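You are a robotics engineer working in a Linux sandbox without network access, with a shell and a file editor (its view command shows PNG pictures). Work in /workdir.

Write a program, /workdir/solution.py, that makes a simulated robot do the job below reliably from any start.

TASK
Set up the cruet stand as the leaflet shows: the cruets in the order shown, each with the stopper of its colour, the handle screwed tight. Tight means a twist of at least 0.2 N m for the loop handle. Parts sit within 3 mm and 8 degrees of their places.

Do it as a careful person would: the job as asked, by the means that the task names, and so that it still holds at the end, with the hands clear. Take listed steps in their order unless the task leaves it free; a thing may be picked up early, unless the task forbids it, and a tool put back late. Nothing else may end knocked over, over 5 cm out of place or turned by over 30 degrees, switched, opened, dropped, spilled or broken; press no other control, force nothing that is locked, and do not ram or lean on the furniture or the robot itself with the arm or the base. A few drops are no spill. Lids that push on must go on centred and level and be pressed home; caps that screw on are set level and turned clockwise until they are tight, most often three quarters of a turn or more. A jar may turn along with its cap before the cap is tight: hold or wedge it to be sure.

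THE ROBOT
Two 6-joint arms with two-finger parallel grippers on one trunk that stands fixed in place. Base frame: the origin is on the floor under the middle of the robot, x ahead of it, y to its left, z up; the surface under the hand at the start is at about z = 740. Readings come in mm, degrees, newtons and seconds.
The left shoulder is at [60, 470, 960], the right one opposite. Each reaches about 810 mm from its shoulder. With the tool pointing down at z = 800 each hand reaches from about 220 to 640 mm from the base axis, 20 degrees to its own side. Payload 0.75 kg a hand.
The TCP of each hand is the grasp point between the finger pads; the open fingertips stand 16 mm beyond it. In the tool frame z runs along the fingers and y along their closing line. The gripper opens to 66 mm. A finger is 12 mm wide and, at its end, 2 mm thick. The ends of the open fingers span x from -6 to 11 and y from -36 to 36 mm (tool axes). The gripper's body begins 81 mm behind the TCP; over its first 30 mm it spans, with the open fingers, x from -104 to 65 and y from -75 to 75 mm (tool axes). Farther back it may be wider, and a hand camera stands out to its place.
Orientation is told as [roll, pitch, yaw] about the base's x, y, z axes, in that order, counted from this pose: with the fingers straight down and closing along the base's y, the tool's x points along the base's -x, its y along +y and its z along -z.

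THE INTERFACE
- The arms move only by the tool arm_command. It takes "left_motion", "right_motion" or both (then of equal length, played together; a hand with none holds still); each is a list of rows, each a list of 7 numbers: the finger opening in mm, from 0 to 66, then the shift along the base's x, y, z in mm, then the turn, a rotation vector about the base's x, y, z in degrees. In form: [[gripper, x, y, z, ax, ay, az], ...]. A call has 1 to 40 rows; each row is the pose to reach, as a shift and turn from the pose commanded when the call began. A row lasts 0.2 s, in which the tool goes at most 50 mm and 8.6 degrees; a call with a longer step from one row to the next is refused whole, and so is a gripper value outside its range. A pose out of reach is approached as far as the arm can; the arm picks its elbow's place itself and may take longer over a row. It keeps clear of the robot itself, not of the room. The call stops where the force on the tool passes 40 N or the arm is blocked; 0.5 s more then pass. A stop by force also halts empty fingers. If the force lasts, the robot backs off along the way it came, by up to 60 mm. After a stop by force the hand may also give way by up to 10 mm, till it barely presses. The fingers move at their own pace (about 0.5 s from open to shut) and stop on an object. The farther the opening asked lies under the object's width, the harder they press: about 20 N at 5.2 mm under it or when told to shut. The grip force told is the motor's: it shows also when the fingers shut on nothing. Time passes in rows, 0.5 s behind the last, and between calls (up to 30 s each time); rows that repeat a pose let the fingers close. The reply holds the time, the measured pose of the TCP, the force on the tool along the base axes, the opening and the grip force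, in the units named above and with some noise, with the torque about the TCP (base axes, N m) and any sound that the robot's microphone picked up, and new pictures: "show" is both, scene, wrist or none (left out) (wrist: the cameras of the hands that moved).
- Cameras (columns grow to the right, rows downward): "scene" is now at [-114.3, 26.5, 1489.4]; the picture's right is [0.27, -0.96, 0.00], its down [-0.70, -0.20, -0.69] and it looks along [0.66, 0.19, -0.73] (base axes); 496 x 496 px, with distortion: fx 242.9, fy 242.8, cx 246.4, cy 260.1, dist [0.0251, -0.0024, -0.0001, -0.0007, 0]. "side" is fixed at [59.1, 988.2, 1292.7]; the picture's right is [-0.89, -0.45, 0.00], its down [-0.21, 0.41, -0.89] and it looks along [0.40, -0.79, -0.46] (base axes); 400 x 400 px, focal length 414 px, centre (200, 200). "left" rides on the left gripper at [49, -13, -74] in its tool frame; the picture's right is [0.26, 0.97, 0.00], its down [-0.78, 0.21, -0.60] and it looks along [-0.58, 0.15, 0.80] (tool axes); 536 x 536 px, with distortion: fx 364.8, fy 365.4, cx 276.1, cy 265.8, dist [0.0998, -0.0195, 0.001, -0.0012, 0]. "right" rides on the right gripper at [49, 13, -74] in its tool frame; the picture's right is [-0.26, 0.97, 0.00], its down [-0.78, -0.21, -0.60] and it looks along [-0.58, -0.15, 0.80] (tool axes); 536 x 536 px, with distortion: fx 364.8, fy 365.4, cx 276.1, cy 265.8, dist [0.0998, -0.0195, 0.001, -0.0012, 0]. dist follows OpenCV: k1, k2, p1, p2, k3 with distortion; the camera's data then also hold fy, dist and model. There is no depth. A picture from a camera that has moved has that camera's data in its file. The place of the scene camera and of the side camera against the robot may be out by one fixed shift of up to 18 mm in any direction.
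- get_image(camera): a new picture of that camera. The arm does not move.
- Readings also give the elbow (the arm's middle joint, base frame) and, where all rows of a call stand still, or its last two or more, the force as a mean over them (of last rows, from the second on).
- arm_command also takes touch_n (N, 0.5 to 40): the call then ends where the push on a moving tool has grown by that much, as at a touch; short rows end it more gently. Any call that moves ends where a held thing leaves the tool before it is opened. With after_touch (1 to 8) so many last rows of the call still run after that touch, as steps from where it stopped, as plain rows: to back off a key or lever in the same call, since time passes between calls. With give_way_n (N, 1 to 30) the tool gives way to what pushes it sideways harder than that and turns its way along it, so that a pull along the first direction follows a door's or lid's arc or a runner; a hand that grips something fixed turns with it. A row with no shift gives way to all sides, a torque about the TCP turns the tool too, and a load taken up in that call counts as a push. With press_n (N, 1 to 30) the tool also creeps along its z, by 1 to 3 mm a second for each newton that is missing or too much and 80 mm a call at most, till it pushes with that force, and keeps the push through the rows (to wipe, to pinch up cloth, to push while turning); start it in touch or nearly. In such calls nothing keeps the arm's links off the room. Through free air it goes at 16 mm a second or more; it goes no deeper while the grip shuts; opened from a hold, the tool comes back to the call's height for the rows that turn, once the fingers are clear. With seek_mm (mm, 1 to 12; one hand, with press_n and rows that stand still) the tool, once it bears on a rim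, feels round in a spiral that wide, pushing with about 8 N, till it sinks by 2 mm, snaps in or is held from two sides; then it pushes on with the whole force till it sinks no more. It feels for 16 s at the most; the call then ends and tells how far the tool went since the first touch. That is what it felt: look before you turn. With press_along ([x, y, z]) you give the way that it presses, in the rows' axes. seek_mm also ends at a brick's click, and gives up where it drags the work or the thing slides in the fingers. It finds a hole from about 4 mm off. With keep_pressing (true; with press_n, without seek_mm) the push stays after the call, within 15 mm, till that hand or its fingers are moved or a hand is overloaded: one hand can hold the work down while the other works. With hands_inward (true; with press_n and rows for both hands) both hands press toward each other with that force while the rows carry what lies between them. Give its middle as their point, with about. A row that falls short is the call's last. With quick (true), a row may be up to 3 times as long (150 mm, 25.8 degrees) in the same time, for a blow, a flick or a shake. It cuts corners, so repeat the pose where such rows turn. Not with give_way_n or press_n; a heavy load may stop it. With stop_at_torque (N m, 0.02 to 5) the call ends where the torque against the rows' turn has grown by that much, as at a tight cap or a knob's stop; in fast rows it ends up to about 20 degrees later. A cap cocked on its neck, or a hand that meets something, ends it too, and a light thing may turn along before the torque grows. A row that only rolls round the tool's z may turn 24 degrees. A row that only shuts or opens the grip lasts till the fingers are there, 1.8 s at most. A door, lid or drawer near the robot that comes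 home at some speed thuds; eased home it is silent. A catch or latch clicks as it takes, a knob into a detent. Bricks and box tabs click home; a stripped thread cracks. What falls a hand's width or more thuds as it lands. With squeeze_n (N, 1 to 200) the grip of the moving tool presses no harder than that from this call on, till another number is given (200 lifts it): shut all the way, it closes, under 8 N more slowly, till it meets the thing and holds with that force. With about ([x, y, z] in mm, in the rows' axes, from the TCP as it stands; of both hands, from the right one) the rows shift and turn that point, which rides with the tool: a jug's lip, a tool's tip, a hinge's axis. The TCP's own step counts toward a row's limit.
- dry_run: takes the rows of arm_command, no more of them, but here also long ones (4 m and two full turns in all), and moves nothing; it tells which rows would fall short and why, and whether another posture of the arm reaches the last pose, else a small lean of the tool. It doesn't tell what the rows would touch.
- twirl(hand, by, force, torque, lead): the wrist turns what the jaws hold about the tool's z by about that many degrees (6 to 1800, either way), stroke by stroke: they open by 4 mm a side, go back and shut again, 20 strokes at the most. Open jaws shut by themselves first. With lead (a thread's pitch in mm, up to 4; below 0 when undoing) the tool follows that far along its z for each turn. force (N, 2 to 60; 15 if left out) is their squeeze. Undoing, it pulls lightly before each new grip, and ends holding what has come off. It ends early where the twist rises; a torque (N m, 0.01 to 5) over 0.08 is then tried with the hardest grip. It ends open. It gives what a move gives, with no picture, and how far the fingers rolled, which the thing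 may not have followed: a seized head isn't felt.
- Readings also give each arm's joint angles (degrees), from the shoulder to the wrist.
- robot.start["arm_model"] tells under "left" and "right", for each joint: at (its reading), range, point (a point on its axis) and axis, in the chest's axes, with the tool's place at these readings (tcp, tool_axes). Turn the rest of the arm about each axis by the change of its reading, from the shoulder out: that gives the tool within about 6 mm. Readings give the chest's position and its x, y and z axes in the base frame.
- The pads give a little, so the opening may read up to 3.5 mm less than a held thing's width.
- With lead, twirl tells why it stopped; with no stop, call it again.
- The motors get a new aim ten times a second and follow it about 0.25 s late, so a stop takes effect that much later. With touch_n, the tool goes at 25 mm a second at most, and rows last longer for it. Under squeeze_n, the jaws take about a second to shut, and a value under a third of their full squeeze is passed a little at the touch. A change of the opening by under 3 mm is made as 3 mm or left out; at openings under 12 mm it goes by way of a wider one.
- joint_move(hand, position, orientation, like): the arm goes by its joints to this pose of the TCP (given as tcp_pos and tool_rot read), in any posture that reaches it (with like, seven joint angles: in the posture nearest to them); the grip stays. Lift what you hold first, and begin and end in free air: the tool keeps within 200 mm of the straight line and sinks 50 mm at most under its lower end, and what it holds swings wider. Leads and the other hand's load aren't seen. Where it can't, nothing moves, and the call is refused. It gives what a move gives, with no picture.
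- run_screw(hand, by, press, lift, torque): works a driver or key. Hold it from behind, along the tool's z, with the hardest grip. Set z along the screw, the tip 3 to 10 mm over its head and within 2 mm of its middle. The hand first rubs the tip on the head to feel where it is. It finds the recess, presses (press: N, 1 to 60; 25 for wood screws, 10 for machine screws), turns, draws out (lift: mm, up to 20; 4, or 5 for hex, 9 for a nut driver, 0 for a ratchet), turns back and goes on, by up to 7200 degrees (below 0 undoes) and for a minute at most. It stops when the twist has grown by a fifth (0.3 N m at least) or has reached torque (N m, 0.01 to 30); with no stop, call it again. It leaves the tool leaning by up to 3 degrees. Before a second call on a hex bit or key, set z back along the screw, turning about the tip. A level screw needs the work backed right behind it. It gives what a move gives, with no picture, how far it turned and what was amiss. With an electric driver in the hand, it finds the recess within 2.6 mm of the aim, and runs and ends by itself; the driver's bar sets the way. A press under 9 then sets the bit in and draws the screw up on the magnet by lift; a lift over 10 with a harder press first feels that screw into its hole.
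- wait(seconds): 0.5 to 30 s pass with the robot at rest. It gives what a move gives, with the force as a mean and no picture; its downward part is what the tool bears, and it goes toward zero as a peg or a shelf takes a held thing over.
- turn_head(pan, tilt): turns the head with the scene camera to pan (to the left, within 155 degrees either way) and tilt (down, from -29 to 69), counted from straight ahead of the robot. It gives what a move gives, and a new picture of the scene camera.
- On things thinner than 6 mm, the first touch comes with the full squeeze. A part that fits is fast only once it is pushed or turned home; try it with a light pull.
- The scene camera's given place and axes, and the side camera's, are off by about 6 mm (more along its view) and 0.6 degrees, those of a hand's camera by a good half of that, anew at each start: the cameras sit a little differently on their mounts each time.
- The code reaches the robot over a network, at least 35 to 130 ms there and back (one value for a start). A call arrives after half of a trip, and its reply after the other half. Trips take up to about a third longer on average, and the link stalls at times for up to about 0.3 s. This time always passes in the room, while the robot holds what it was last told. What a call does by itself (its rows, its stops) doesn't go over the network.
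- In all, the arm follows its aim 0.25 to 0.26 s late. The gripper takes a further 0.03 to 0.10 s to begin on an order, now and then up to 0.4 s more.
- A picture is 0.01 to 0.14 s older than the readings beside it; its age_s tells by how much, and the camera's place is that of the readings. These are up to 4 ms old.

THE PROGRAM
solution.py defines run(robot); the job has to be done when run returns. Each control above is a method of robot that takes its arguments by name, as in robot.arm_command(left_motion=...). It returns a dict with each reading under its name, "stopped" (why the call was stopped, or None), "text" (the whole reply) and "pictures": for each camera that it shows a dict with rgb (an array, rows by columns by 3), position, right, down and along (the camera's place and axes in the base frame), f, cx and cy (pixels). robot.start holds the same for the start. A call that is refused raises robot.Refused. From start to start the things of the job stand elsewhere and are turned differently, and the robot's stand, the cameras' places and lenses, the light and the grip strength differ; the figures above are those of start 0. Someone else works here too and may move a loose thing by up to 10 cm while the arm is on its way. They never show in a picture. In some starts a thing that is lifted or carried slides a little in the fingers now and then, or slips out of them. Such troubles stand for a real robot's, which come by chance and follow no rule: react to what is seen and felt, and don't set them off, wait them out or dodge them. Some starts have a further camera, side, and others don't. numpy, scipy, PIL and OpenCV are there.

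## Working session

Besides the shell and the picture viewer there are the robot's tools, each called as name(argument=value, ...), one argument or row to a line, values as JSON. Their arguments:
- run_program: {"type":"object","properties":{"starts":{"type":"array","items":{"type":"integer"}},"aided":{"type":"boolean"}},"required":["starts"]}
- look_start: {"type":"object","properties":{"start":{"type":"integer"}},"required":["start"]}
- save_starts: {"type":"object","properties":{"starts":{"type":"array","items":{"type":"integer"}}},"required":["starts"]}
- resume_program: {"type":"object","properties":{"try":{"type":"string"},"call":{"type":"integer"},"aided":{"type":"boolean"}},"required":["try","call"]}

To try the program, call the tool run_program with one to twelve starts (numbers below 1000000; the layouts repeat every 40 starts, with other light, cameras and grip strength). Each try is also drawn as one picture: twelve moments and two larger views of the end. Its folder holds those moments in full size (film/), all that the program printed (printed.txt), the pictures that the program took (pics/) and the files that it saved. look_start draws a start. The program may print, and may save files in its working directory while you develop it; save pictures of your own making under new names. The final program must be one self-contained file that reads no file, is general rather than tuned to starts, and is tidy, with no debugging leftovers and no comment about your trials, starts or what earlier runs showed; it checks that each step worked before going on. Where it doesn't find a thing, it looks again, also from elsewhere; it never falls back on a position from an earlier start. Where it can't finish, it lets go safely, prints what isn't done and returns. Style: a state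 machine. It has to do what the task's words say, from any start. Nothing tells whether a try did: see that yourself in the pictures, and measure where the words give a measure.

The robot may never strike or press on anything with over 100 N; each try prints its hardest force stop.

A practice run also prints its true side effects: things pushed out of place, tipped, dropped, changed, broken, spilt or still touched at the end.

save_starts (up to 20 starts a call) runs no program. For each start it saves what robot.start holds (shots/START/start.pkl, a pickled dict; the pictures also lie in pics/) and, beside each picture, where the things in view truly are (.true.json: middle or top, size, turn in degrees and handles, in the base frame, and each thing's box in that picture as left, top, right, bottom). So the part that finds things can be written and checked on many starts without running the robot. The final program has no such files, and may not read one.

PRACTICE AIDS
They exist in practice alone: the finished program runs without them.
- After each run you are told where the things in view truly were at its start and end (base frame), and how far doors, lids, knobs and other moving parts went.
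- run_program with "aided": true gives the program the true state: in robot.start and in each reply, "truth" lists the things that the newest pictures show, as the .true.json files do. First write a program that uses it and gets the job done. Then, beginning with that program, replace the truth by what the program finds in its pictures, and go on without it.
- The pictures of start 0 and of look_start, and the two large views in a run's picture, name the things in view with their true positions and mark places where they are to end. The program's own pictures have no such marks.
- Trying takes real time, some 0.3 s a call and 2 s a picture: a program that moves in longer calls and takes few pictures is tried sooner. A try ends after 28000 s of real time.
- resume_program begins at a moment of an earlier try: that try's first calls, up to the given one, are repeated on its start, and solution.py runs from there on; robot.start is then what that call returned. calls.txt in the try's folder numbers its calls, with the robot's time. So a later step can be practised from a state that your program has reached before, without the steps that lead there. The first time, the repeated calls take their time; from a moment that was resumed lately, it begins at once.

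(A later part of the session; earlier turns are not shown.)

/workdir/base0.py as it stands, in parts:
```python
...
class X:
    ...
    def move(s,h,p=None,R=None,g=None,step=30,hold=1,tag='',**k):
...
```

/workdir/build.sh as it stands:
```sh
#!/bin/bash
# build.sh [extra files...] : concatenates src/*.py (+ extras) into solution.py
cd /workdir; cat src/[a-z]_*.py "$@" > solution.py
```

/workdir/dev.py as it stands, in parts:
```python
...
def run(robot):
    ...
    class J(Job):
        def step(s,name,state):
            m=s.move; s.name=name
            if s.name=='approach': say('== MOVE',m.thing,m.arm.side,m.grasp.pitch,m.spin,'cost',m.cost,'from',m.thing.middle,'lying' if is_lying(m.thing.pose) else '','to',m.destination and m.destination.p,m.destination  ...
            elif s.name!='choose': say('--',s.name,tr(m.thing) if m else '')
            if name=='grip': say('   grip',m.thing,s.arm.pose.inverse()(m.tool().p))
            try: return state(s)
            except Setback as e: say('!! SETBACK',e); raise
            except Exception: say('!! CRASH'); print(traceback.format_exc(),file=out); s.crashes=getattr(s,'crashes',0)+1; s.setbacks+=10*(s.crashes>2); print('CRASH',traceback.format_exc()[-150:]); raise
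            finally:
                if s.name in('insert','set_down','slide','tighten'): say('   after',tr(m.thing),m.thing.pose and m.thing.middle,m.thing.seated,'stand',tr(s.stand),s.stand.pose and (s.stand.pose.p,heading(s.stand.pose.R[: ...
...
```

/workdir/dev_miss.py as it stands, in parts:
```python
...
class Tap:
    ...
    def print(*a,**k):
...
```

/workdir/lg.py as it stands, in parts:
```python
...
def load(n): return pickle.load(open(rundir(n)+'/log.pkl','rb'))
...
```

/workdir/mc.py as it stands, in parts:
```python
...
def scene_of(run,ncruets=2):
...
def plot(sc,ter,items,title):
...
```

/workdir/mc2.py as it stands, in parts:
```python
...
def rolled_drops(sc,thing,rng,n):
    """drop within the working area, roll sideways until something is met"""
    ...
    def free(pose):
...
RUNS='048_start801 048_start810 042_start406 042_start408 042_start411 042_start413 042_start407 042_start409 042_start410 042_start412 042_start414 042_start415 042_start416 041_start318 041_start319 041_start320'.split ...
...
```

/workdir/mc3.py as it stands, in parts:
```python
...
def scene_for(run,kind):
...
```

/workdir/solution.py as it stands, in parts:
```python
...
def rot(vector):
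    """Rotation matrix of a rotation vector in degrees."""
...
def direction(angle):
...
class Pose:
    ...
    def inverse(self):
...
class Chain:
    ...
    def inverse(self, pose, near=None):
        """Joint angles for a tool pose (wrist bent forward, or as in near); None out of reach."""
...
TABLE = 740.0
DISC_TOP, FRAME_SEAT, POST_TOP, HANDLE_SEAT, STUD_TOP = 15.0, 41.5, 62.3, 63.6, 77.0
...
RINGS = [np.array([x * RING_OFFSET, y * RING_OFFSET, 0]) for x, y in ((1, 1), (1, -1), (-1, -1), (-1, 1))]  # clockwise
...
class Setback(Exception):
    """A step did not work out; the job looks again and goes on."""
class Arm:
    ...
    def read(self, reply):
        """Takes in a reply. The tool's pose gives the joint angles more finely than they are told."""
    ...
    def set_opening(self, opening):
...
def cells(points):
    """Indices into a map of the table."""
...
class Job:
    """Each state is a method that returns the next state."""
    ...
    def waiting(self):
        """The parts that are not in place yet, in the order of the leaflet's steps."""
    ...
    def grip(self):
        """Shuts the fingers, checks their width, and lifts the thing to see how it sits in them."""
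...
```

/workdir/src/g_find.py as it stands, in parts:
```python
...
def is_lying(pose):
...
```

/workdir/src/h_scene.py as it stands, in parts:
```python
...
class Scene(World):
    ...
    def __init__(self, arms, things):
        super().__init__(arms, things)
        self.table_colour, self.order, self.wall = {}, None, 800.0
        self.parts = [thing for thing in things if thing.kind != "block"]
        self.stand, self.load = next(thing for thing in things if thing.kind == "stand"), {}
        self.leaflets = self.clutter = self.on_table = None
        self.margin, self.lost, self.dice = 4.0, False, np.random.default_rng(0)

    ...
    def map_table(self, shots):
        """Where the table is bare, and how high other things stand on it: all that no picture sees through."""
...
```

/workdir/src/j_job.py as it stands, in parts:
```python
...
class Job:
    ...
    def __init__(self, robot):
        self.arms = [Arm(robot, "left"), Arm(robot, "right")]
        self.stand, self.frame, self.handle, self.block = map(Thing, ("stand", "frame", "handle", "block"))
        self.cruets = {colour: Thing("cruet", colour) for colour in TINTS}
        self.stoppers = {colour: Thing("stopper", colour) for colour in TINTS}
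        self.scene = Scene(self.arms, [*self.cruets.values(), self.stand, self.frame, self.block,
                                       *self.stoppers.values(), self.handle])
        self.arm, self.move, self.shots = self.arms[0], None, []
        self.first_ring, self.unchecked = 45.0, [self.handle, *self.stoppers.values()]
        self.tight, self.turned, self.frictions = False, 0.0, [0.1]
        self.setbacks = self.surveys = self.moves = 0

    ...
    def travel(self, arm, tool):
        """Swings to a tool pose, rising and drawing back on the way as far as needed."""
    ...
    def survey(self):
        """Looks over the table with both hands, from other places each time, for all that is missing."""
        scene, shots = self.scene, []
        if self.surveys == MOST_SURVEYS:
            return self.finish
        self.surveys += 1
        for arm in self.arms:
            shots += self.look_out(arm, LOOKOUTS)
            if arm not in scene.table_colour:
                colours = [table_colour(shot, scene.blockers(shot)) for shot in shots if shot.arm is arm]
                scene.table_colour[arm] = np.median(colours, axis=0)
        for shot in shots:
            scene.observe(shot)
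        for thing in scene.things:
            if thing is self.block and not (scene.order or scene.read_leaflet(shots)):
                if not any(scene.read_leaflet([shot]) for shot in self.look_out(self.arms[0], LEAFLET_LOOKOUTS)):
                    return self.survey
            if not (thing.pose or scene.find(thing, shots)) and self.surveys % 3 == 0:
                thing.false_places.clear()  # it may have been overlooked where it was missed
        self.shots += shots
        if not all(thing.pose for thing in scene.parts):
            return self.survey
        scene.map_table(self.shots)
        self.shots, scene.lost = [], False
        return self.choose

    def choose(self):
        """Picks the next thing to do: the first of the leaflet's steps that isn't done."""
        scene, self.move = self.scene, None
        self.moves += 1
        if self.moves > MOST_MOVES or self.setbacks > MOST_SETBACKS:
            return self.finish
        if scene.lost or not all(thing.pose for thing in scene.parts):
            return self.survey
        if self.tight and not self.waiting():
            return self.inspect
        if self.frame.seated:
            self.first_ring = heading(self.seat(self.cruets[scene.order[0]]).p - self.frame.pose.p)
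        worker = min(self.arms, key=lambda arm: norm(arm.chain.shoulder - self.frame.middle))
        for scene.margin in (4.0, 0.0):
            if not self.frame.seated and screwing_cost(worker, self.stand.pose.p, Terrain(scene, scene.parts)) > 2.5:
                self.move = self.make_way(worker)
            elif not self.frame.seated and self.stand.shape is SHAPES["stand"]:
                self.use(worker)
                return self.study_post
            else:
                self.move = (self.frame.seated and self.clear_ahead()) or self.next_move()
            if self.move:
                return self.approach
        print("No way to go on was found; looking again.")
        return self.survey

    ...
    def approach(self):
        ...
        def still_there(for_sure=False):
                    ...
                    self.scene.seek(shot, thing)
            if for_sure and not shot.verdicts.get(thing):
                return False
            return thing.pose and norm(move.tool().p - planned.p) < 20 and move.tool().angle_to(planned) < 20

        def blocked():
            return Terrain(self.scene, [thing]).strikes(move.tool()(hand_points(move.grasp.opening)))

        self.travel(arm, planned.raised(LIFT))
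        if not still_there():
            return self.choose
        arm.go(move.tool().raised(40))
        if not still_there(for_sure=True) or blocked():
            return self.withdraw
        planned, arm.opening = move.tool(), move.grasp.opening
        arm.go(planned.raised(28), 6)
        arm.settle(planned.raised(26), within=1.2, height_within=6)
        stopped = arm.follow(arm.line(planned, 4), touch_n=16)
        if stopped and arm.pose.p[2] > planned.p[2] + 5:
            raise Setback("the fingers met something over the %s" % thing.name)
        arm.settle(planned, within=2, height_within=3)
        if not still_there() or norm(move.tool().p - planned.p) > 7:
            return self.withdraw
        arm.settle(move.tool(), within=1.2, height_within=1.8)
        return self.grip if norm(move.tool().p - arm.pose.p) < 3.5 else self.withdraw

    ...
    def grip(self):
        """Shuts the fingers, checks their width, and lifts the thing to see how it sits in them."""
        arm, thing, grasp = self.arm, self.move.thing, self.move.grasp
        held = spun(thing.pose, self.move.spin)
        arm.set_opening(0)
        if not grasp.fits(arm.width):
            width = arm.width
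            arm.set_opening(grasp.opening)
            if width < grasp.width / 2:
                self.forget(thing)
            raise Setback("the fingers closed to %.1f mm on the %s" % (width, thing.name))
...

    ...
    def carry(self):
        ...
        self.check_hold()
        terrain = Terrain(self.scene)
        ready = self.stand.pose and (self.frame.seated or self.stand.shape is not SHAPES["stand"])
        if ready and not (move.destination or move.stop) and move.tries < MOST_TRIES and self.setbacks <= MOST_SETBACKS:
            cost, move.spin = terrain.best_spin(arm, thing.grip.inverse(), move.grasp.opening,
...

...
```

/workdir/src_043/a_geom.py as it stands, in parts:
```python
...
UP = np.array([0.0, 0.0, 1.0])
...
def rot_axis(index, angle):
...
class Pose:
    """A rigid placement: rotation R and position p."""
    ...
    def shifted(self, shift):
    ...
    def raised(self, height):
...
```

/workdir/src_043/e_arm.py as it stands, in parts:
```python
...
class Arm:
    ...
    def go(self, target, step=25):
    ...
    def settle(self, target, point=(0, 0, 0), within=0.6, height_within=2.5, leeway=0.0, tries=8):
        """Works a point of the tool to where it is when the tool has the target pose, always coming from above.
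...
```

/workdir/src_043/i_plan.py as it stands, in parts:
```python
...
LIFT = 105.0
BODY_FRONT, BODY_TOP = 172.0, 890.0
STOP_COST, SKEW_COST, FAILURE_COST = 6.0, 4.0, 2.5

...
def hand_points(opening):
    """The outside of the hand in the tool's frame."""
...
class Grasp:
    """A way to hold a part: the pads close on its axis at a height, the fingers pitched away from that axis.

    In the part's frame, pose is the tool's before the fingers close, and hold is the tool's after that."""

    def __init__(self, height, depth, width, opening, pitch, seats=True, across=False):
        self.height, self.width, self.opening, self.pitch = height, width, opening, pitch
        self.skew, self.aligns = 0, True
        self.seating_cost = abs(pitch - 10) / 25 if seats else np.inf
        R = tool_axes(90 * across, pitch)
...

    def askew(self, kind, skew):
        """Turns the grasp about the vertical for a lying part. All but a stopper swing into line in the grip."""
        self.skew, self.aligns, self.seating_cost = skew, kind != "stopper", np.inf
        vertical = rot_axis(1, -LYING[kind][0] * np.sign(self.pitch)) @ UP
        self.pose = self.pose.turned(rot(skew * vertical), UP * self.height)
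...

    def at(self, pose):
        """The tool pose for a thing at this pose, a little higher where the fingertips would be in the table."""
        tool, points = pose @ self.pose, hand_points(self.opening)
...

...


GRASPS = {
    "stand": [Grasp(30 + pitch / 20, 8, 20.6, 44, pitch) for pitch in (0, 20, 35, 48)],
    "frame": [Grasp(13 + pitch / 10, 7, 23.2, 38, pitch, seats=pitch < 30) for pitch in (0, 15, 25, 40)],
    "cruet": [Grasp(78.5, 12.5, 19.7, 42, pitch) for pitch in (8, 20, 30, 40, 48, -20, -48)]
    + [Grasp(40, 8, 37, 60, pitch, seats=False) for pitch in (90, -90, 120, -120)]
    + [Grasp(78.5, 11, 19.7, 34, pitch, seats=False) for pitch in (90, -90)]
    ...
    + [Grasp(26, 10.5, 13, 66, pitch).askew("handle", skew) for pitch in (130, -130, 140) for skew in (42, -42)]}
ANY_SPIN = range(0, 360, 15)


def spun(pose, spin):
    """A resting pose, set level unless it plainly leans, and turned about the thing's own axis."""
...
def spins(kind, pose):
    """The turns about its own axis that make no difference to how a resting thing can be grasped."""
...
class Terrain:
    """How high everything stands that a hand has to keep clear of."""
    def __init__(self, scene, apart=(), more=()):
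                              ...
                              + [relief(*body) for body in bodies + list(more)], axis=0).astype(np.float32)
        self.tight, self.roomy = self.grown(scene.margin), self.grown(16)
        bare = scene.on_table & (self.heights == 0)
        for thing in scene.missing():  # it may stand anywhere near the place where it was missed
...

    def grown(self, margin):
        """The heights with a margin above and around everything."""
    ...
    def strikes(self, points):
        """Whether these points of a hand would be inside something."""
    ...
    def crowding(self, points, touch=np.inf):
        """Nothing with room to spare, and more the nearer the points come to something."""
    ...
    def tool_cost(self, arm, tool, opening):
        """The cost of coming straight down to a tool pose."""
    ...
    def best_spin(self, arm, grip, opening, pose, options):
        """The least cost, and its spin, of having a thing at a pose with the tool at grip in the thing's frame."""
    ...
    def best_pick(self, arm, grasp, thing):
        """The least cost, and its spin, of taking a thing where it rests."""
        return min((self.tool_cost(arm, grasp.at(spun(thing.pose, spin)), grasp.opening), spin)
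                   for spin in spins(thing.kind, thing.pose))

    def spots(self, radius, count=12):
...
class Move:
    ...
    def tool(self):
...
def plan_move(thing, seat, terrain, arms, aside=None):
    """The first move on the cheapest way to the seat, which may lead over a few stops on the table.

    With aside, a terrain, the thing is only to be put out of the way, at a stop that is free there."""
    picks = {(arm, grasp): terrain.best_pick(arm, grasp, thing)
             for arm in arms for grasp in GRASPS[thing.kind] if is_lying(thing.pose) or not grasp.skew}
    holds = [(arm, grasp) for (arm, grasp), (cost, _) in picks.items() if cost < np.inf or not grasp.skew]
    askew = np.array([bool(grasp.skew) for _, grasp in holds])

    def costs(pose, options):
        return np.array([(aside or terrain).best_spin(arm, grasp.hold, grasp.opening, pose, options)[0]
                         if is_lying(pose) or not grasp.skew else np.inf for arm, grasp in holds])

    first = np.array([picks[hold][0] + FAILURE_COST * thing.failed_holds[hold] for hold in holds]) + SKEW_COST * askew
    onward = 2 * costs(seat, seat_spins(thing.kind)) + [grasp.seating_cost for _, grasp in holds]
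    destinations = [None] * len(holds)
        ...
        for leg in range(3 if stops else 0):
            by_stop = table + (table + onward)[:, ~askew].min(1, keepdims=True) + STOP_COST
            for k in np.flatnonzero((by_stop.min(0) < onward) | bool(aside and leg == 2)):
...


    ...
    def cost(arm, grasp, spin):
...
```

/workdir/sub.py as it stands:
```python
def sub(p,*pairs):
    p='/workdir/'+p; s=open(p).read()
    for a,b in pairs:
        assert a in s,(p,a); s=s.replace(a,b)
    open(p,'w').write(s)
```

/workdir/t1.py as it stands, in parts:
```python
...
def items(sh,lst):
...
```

```bash
cd /workdir; cp -r src src_046; python3 - <<'E'
from sub import sub
sub('src/i_plan.py',
("STOP_COST, SKEW_COST, FAILURE_COST = 6.0, 4.0, 2.5","STOP_COST, MAKESHIFT_COST, FAILURE_COST = 6.0, 4.0, 2.5"),
('''    In the part's frame, pose is the tool's before the fingers close, and hold is the tool's after that."""
''','''    In the part's frame, pose is the tool's before the fingers close, and hold is the tool's after that.
    A makeshift grasp only serves to lay a lying part down in a better place."""
'''),
('''        self.skew, self.aligns = 0, True
''','''        self.skew, self.roll, self.makeshift, self.aligns = 0, 0, False, True
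'''),
('''        self.skew, self.aligns, self.seating_cost = skew, kind != "stopper", np.inf
''','''        self.skew, self.makeshift, self.aligns, self.seating_cost = skew, True, kind != "stopper", np.inf
'''),
('''    def at(self, pose):
''','''    def rolled(self, kind, roll):
        """Turns the grasp about the axis of a lying part, so that the hand leans away from what is beside it."""
        self.roll, self.makeshift, self.seating_cost = roll, True, np.inf
        self.pose = Pose(R=rot_axis(2, roll)) @ self.pose
        self.hold = self.pose if kind == "handle" else self.hold  # the others are round
        return self

    def at(self, pose):
'''),
('''ANY_SPIN = range(0, 360, 15)

''','''LAST_RESORTS = {kind: [Grasp(*hold, side * pitch).rolled(kind, roll)
                       for hold in holds for pitch in (50, 70, 90, 115) for side in (1, -1)
                       for roll in (0, slight, -slight, steep, -steep)]
                for kind, holds, slight, steep in (
                    ("cruet", [(78.5, 11, 19.7, 32), (40, 10, 37, 50), (15, 10, 37, 50)], 20, 35),
                    ("stopper", [(26, 12, 19.2, 30), (9, 13, 10.6, 22)], 15, 28),
                    ("handle", [(42, 11, 11.5, 26), (25, 11, 13, 28)], 15, 28))}
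ANY_SPIN = range(0, 360, 15)


def drawn_back(tool, height):
    """The tool pose about so high over this one. A leaning hand first backs off with the thing between its fingers."""
    closing = tool.R[:, 1]
    return tool.shifted(height * UP - min(height, 40) * closing[2] * closing)

'''),
('''        self.tight, self.roomy = self.grown(scene.margin), self.grown(16)
''','''        self.tight, self.roomy, self.last_resorts = self.grown(scene.margin), self.grown(16), scene.last_resorts
'''),
('''        return min((self.tool_cost(arm, grasp.at(spun(thing.pose, spin)), grasp.opening), spin)
                   for spin in spins(thing.kind, thing.pose))
''','''        def cost(tool):
            leaning = grasp.roll and abs(grasp.roll) / 15 + self.crowding(drawn_back(tool, 40)(hand_points(66)))
            return self.tool_cost(arm, tool, grasp.opening) + leaning

        return min((cost(grasp.at(spun(thing.pose, spin))), spin) for spin in spins(thing.kind, thing.pose))
'''),
('''    picks = {(arm, grasp): terrain.best_pick(arm, grasp, thing)
             for arm in arms for grasp in GRASPS[thing.kind] if is_lying(thing.pose) or not grasp.skew}
    holds = [(arm, grasp) for (arm, grasp), (cost, _) in picks.items() if cost < np.inf or not grasp.skew]
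    askew = np.array([bool(grasp.skew) for _, grasp in holds])

    def costs(pose, options):
        return np.array([(aside or terrain).best_spin(arm, grasp.hold, grasp.opening, pose, options)[0]
                         if is_lying(pose) or not grasp.skew else np.inf for arm, grasp in holds])

    first = np.array([picks[hold][0] + FAILURE_COST * thing.failed_holds[hold] for hold in holds]) + SKEW_COST * askew
''','''    grasps = GRASPS[thing.kind] + terrain.last_resorts.get(thing.kind, [])
    picks = {(arm, grasp): terrain.best_pick(arm, grasp, thing)
             for arm in arms for grasp in grasps if is_lying(thing.pose) or not grasp.makeshift}
    prices = {hold: cost + FAILURE_COST * thing.failed_holds[hold] for hold, (cost, _) in picks.items()}
    spare = sorted((hold for hold in picks if hold[1].makeshift and prices[hold] < np.inf), key=prices.get)[:20]
    holds = [hold for hold in picks if not hold[1].makeshift] + spare
    makeshift = np.array([grasp.makeshift for _, grasp in holds])

    def costs(pose, options):
        return np.array([(aside or terrain).best_spin(arm, grasp.hold, grasp.opening, pose, options)[0]
                         if is_lying(pose) or not grasp.makeshift else np.inf for arm, grasp in holds])

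    first = np.array([prices[hold] for hold in holds]) + MAKESHIFT_COST * makeshift
'''),
("[:, ~askew]","[:, ~makeshift]"))
sub('src/h_scene.py',("        self.margin, self.lost, self.dice = 4.0, False, np.random.default_rng(0)","        self.margin, self.last_resorts, self.lost, self.dice = 4.0, {}, False, np.random.default_rng(0)"))
sub('src/j_job.py',
("self.arm, self.move, self.shots = self.arms[0], None, []","self.arm, self.move = self.arms[0], None"),
("        self.shots += shots\n",""),
('''        scene.map_table(self.shots)
        self.shots, scene.lost = [], False
''','''        scene.map_table(shots)
        scene.lost = False
'''),
("        for scene.margin in (4.0, 0.0):","        for scene.last_resorts, scene.margin in itertools.product(({}, LAST_RESORTS), (4.0, 0.0)):"),
('''        self.travel(arm, planned.raised(LIFT))
        if not still_there():
            return self.choose
        arm.go(move.tool().raised(40))
''','''        self.travel(arm, drawn_back(planned, LIFT))
        if not still_there():
            return self.choose
        arm.go(drawn_back(move.tool(), 40))
'''),
('''        arm.go(planned.raised(28), 6)
        arm.settle(planned.raised(26), within=1.2, height_within=6)
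''','''        arm.go(drawn_back(planned, 28), 6)
        arm.settle(drawn_back(planned, 26), within=1.2, height_within=6)
'''),
("        held = spun(thing.pose, self.move.spin)\n","        held = spun(thing.pose, self.move.spin + grasp.roll * (thing is not self.handle))\n"),
('''        terrain = Terrain(self.scene)
        opening = next((wide for wide in (66, 54) if not terrain.strikes(arm.pose(hand_points(wide + 8)))), 0)
''','''        terrain, widths = Terrain(self.scene), (66, 54) * (abs(arm.pose.R[2, 1]) < 0.2)  # a leaning hand opens less
        opening = next((wide for wide in widths if not terrain.strikes(arm.pose(hand_points(wide + 8)))), 0)
'''))
E
cat > mc4.py <<'E'
from mc3 import *
import time
rng=np.random.default_rng(1); res=collections.Counter(); tmax=0; ims=[]
for run in RUNS:
    sc,arms,T,held,seat=scene_for(run,kind); poses=rolled_drops(sc,held,rng,40); items=[]
    for pose in poses:
        held.pose=pose; sc.margin=0.; sc.last_resorts={}; ter=Terrain(sc,[held])
        if min(ter.best_pick(arm,g,held)[0] for arm in arms for g in GRASPS[kind])<np.inf: res['plain']+=1; continue
        sc.last_resorts=LAST_RESORTS; m=None
        for sc.margin in(4.,0.):
            t0=time.time(); m=plan_move(held,seat,Terrain(sc,[held]),arms); tmax=max(tmax,time.time()-t0)
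            if m: break
        res['resort%d'%sc.margin if m else 'none']+=1; items.append((pose,{'cruet':90,'stopper':40,'handle':100}[kind],0 if m else np.inf))
        if m: res[m.grasp.height,abs(m.grasp.roll)]+=1
    ims.append(plot(sc,ter,items,run))
cv2.imwrite('v/%s.png'%kind,np.vstack([np.hstack(ims[i:i+2]) for i in range(0,8,2)]))
print(kind,dict(res),tmax)
E
(python3 mc4.py cruet > /tmp/c.txt 2>&1 &  (python3 mc4.py stopper; python3 mc4.py handle) > /tmp/h.txt 2>&1; wait); cat /tmp/c.txt /tmp/h.txt
```

```text
cruet {'plain': 532, 'resort4': 84, (15, 0): 8, (78.5, 0): 10, (78.5, 20): 19, (78.5, 35): 11, (15, 20): 19, 'resort0': 11, (40, 20): 6, 'none': 13, (40, 35): 5, (15, 35): 17} 1.2628858089447021
stopper {'plain': 605, 'resort4': 8, (26, 28): 6, 'none': 21, (9, 28): 4, 'resort0': 6, (26, 0): 1, (26, 15): 2, (9, 15): 1} 1.3350372314453125
handle {'plain': 567, 'resort4': 21, (25, 15): 19, 'none': 43, 'resort0': 9, (42, 0): 4, (25, 0): 3, (42, 15): 4} 0.8357574939727783
```

```bash
cd /workdir; python3 - <<'E'
from sub import sub
sub('src/i_plan.py',('''("handle", [(42, 11, 11.5, 26), (25, 11, 13, 28)], 15, 28))}''','''("handle", [(42, 12.5, 11.5, 24), (25, 12, 13, 26)], 15, 25))}'''))
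E
python3 mc4.py handle; python3 -c "
import cv2,numpy as np
cv2.imwrite('v/a.png',np.vstack([cv2.imread('v/%s.png'%k)[:600] for k in('cruet','stopper','handle')]))"
```

```text
handle {'plain': 567, 'resort4': 31, (25, 15): 13, 'none': 35, 'resort0': 7, (25, 25): 11, (42, 0): 4, (25, 0): 3, (42, 15): 7} 0.9269611835479736
```

View /workdir/v/a.png

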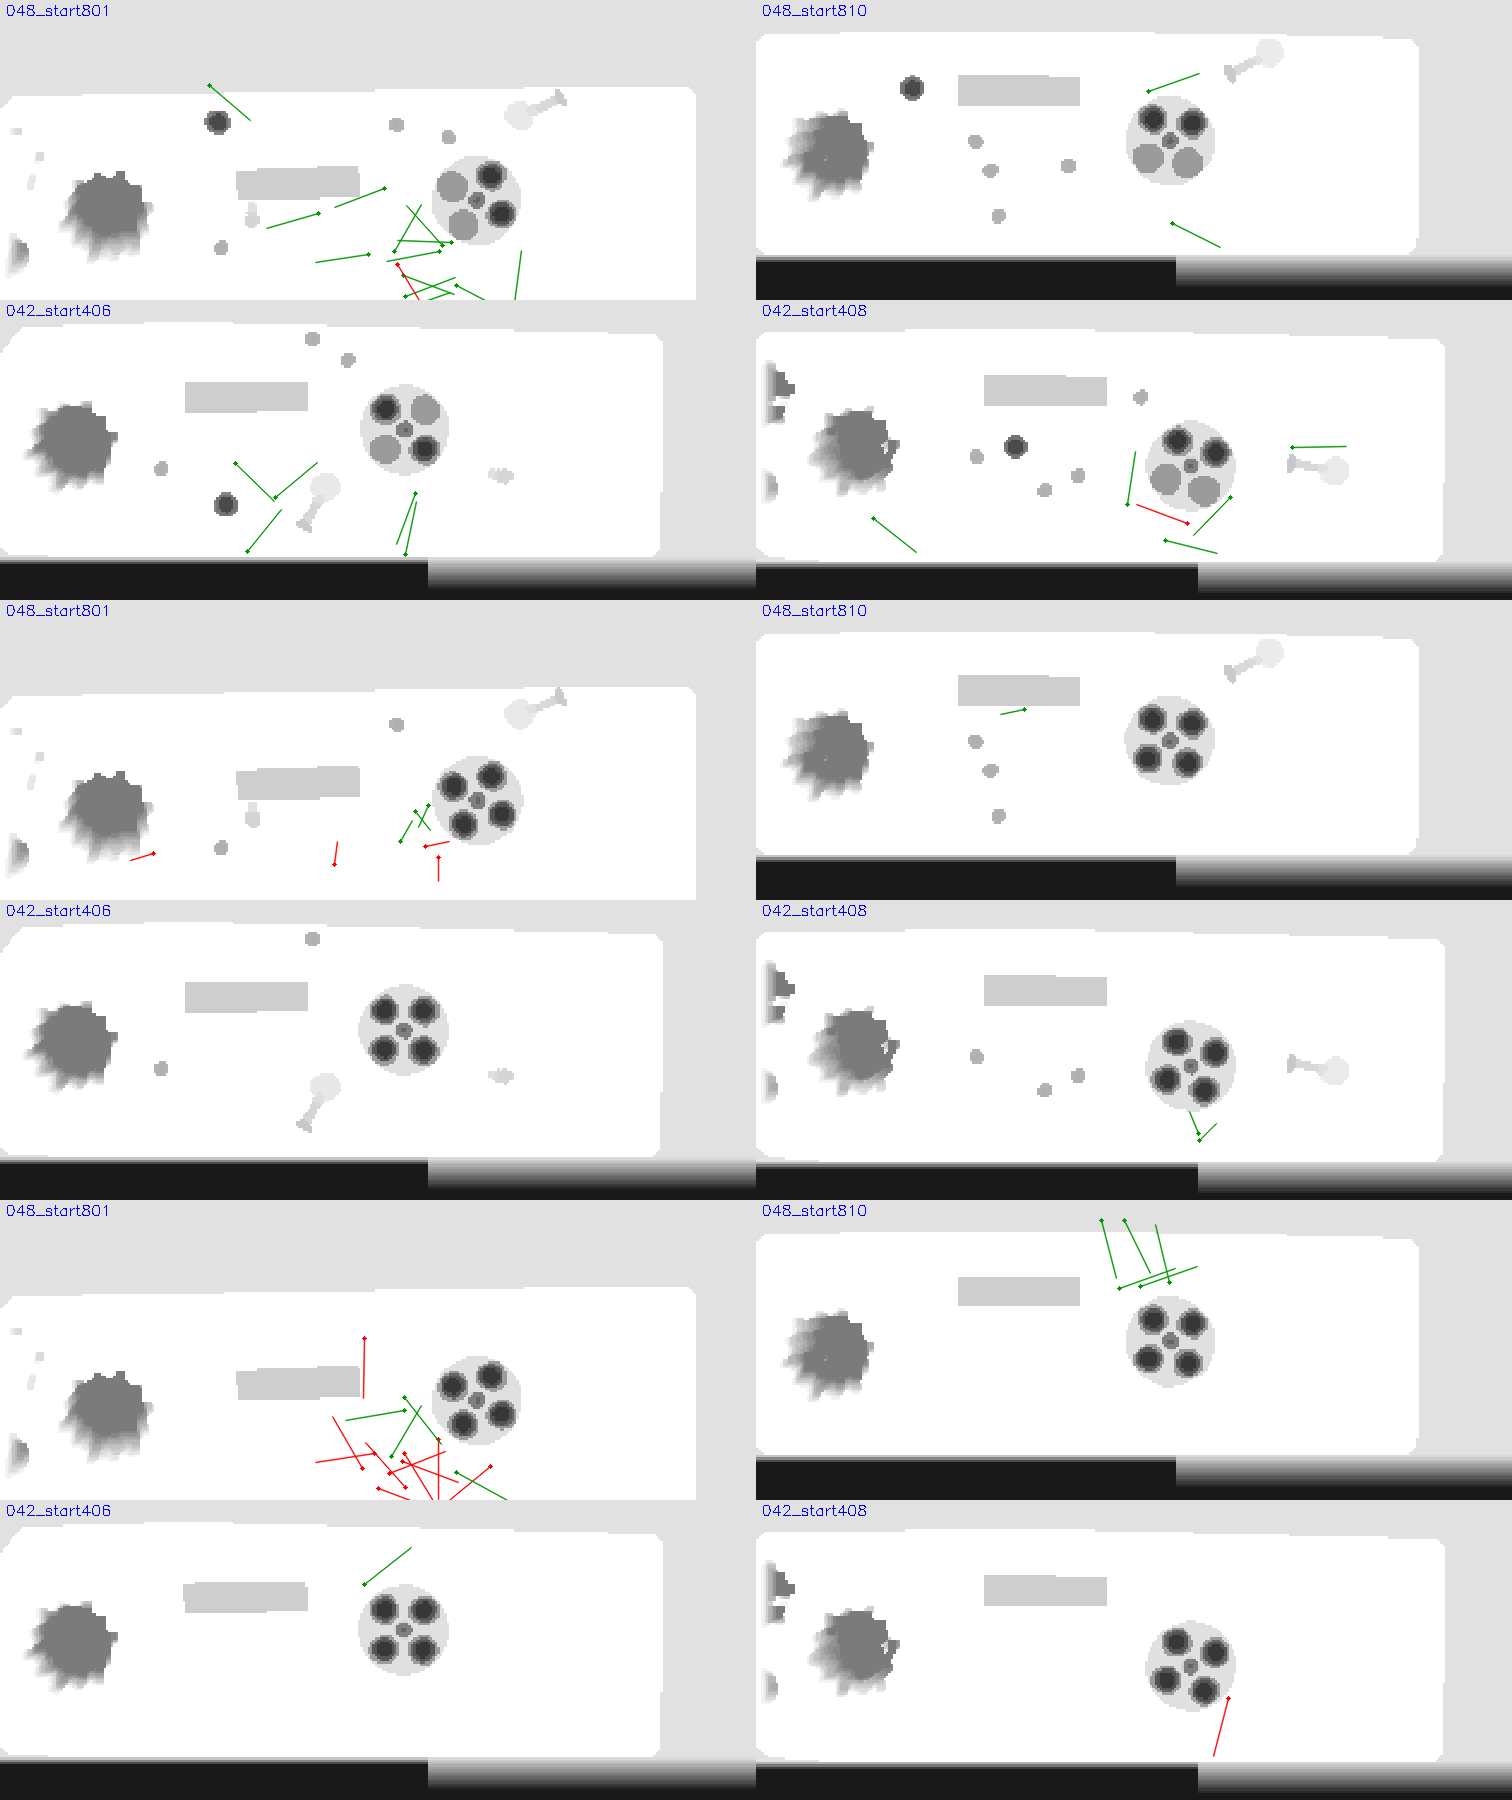

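```bash
cd /workdir; cat > t810.py <<'E'
from mc import *
S=pickle.load(open('s810.pkl','rb')); sc,arms,T,held,seat=scene_of('048_start810'); sc.clutter,sc.on_table,sc.leaflets,sc.wall=S['maps']
for k,p in S['poses'].items(): T[k].pose=Pose(*p)
b=T['stand'].pose.p; T['frame'].pose=Pose(b+UP*FRAME_SEAT)
for c,r in zip(('blue','yellow','green','pink'),RINGS):
    if c=='green': seat=Pose(b+r+UP*15)
    else: T[c+' cruet'].pose=Pose(b+r+UP*15)
g=T['green cruet']
for sc.last_resorts,sc.margin in itertools.product(({},LAST_RESORTS),(4.,0.)):
    m=plan_move(g,seat,Terrain(sc,[g]),arms); print(bool(sc.last_resorts),sc.margin,m and (m.arm.side,m.grasp.height,m.grasp.pitch,m.grasp.roll,m.cost))
E
python3 t810.py
cat > dev_drop.py <<'E'

_rng=np.random.default_rng(int(__import__('time').time()*1000)%100000)
_best=Terrain.best_pick
def _best_pick(s,arm,grasp,thing):
    if is_lying(thing.pose) and not getattr(thing,'tested',0) and FORCE[0] and abs(grasp.roll)<=20*(thing.kind=='cruet')+0: return np.inf,0
    return _best(s,arm,grasp,thing)
FORCE=[False]; Terrain.best_pick=_best_pick
_next=Job.next_move
def _next_move(s):
    w=s.waiting()
    for t in w:
        if t.kind==w[0].kind and is_lying(t.pose) and not getattr(t,'tested',0):
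            keep=s.scene.last_resorts; s.scene.last_resorts=LAST_RESORTS; FORCE[0]=True
            m=plan_move(t,s.seat(t),Terrain(s.scene,[t]),s.arms); FORCE[0]=False; s.scene.last_resorts=keep; t.tested=1
            if m: return m
    return _next(s)
Job.next_move=_next_move
_carry=Job.carry
def _carry_drop(s):
    t=s.arm.held; s.dropped=getattr(s,'dropped',0)
    if t.kind=='cruet' and s.dropped<3 and not getattr(t,'dropped',0) and s.frame.seated:
        ter=Terrain(s.scene)
        for _ in range(400):
            p=np.array([s.scene.wall-_rng.uniform(35,130),_rng.uniform(-250,350),TABLE])
            if ter.free[cells(p)]<32: continue
            pose=Pose(p+UP*_rng.uniform(30,80),rot(_rng.uniform(10,25)*direction(_rng.uniform(0,360))))
            tools=[pose@Pose(R=rot_axis(2,a))@t.grip.inverse() for a in ANY_SPIN]; c=[ter.tool_cost(s.arm,x,66) for x in tools]
            if min(c)<8:
                tool=tools[np.argmin(c)]; s.travel(s.arm,tool.raised(70)); s.arm.go(tool); s.arm.set_opening(66.); s.arm.held=None; t.dropped=1; t.tested=0; s.dropped+=1
                raise Setback('dropped on purpose at %s'%p.round())
    return _carry(s)
Job.carry=_carry_drop
E
sed -i "s/m.arm.side,m.grasp.pitch,m.spin,'cost'/m.arm.side,m.grasp.height,m.grasp.pitch,'roll',m.grasp.roll,'resort' if s.scene.last_resorts else '',m.spin,'cost'/" dev.py; ./build.sh dev_drop.py dev.py; python3 -c "import ast;ast.parse(open('solution.py').read())"
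```

```text
False 4.0 None
False 0.0 None
True 4.0 ('left', 40, -115, 20, np.float64(17.32117706280948))
True 0.0 ('left', 15, -90, 20, np.float64(16.50041950373537))
```

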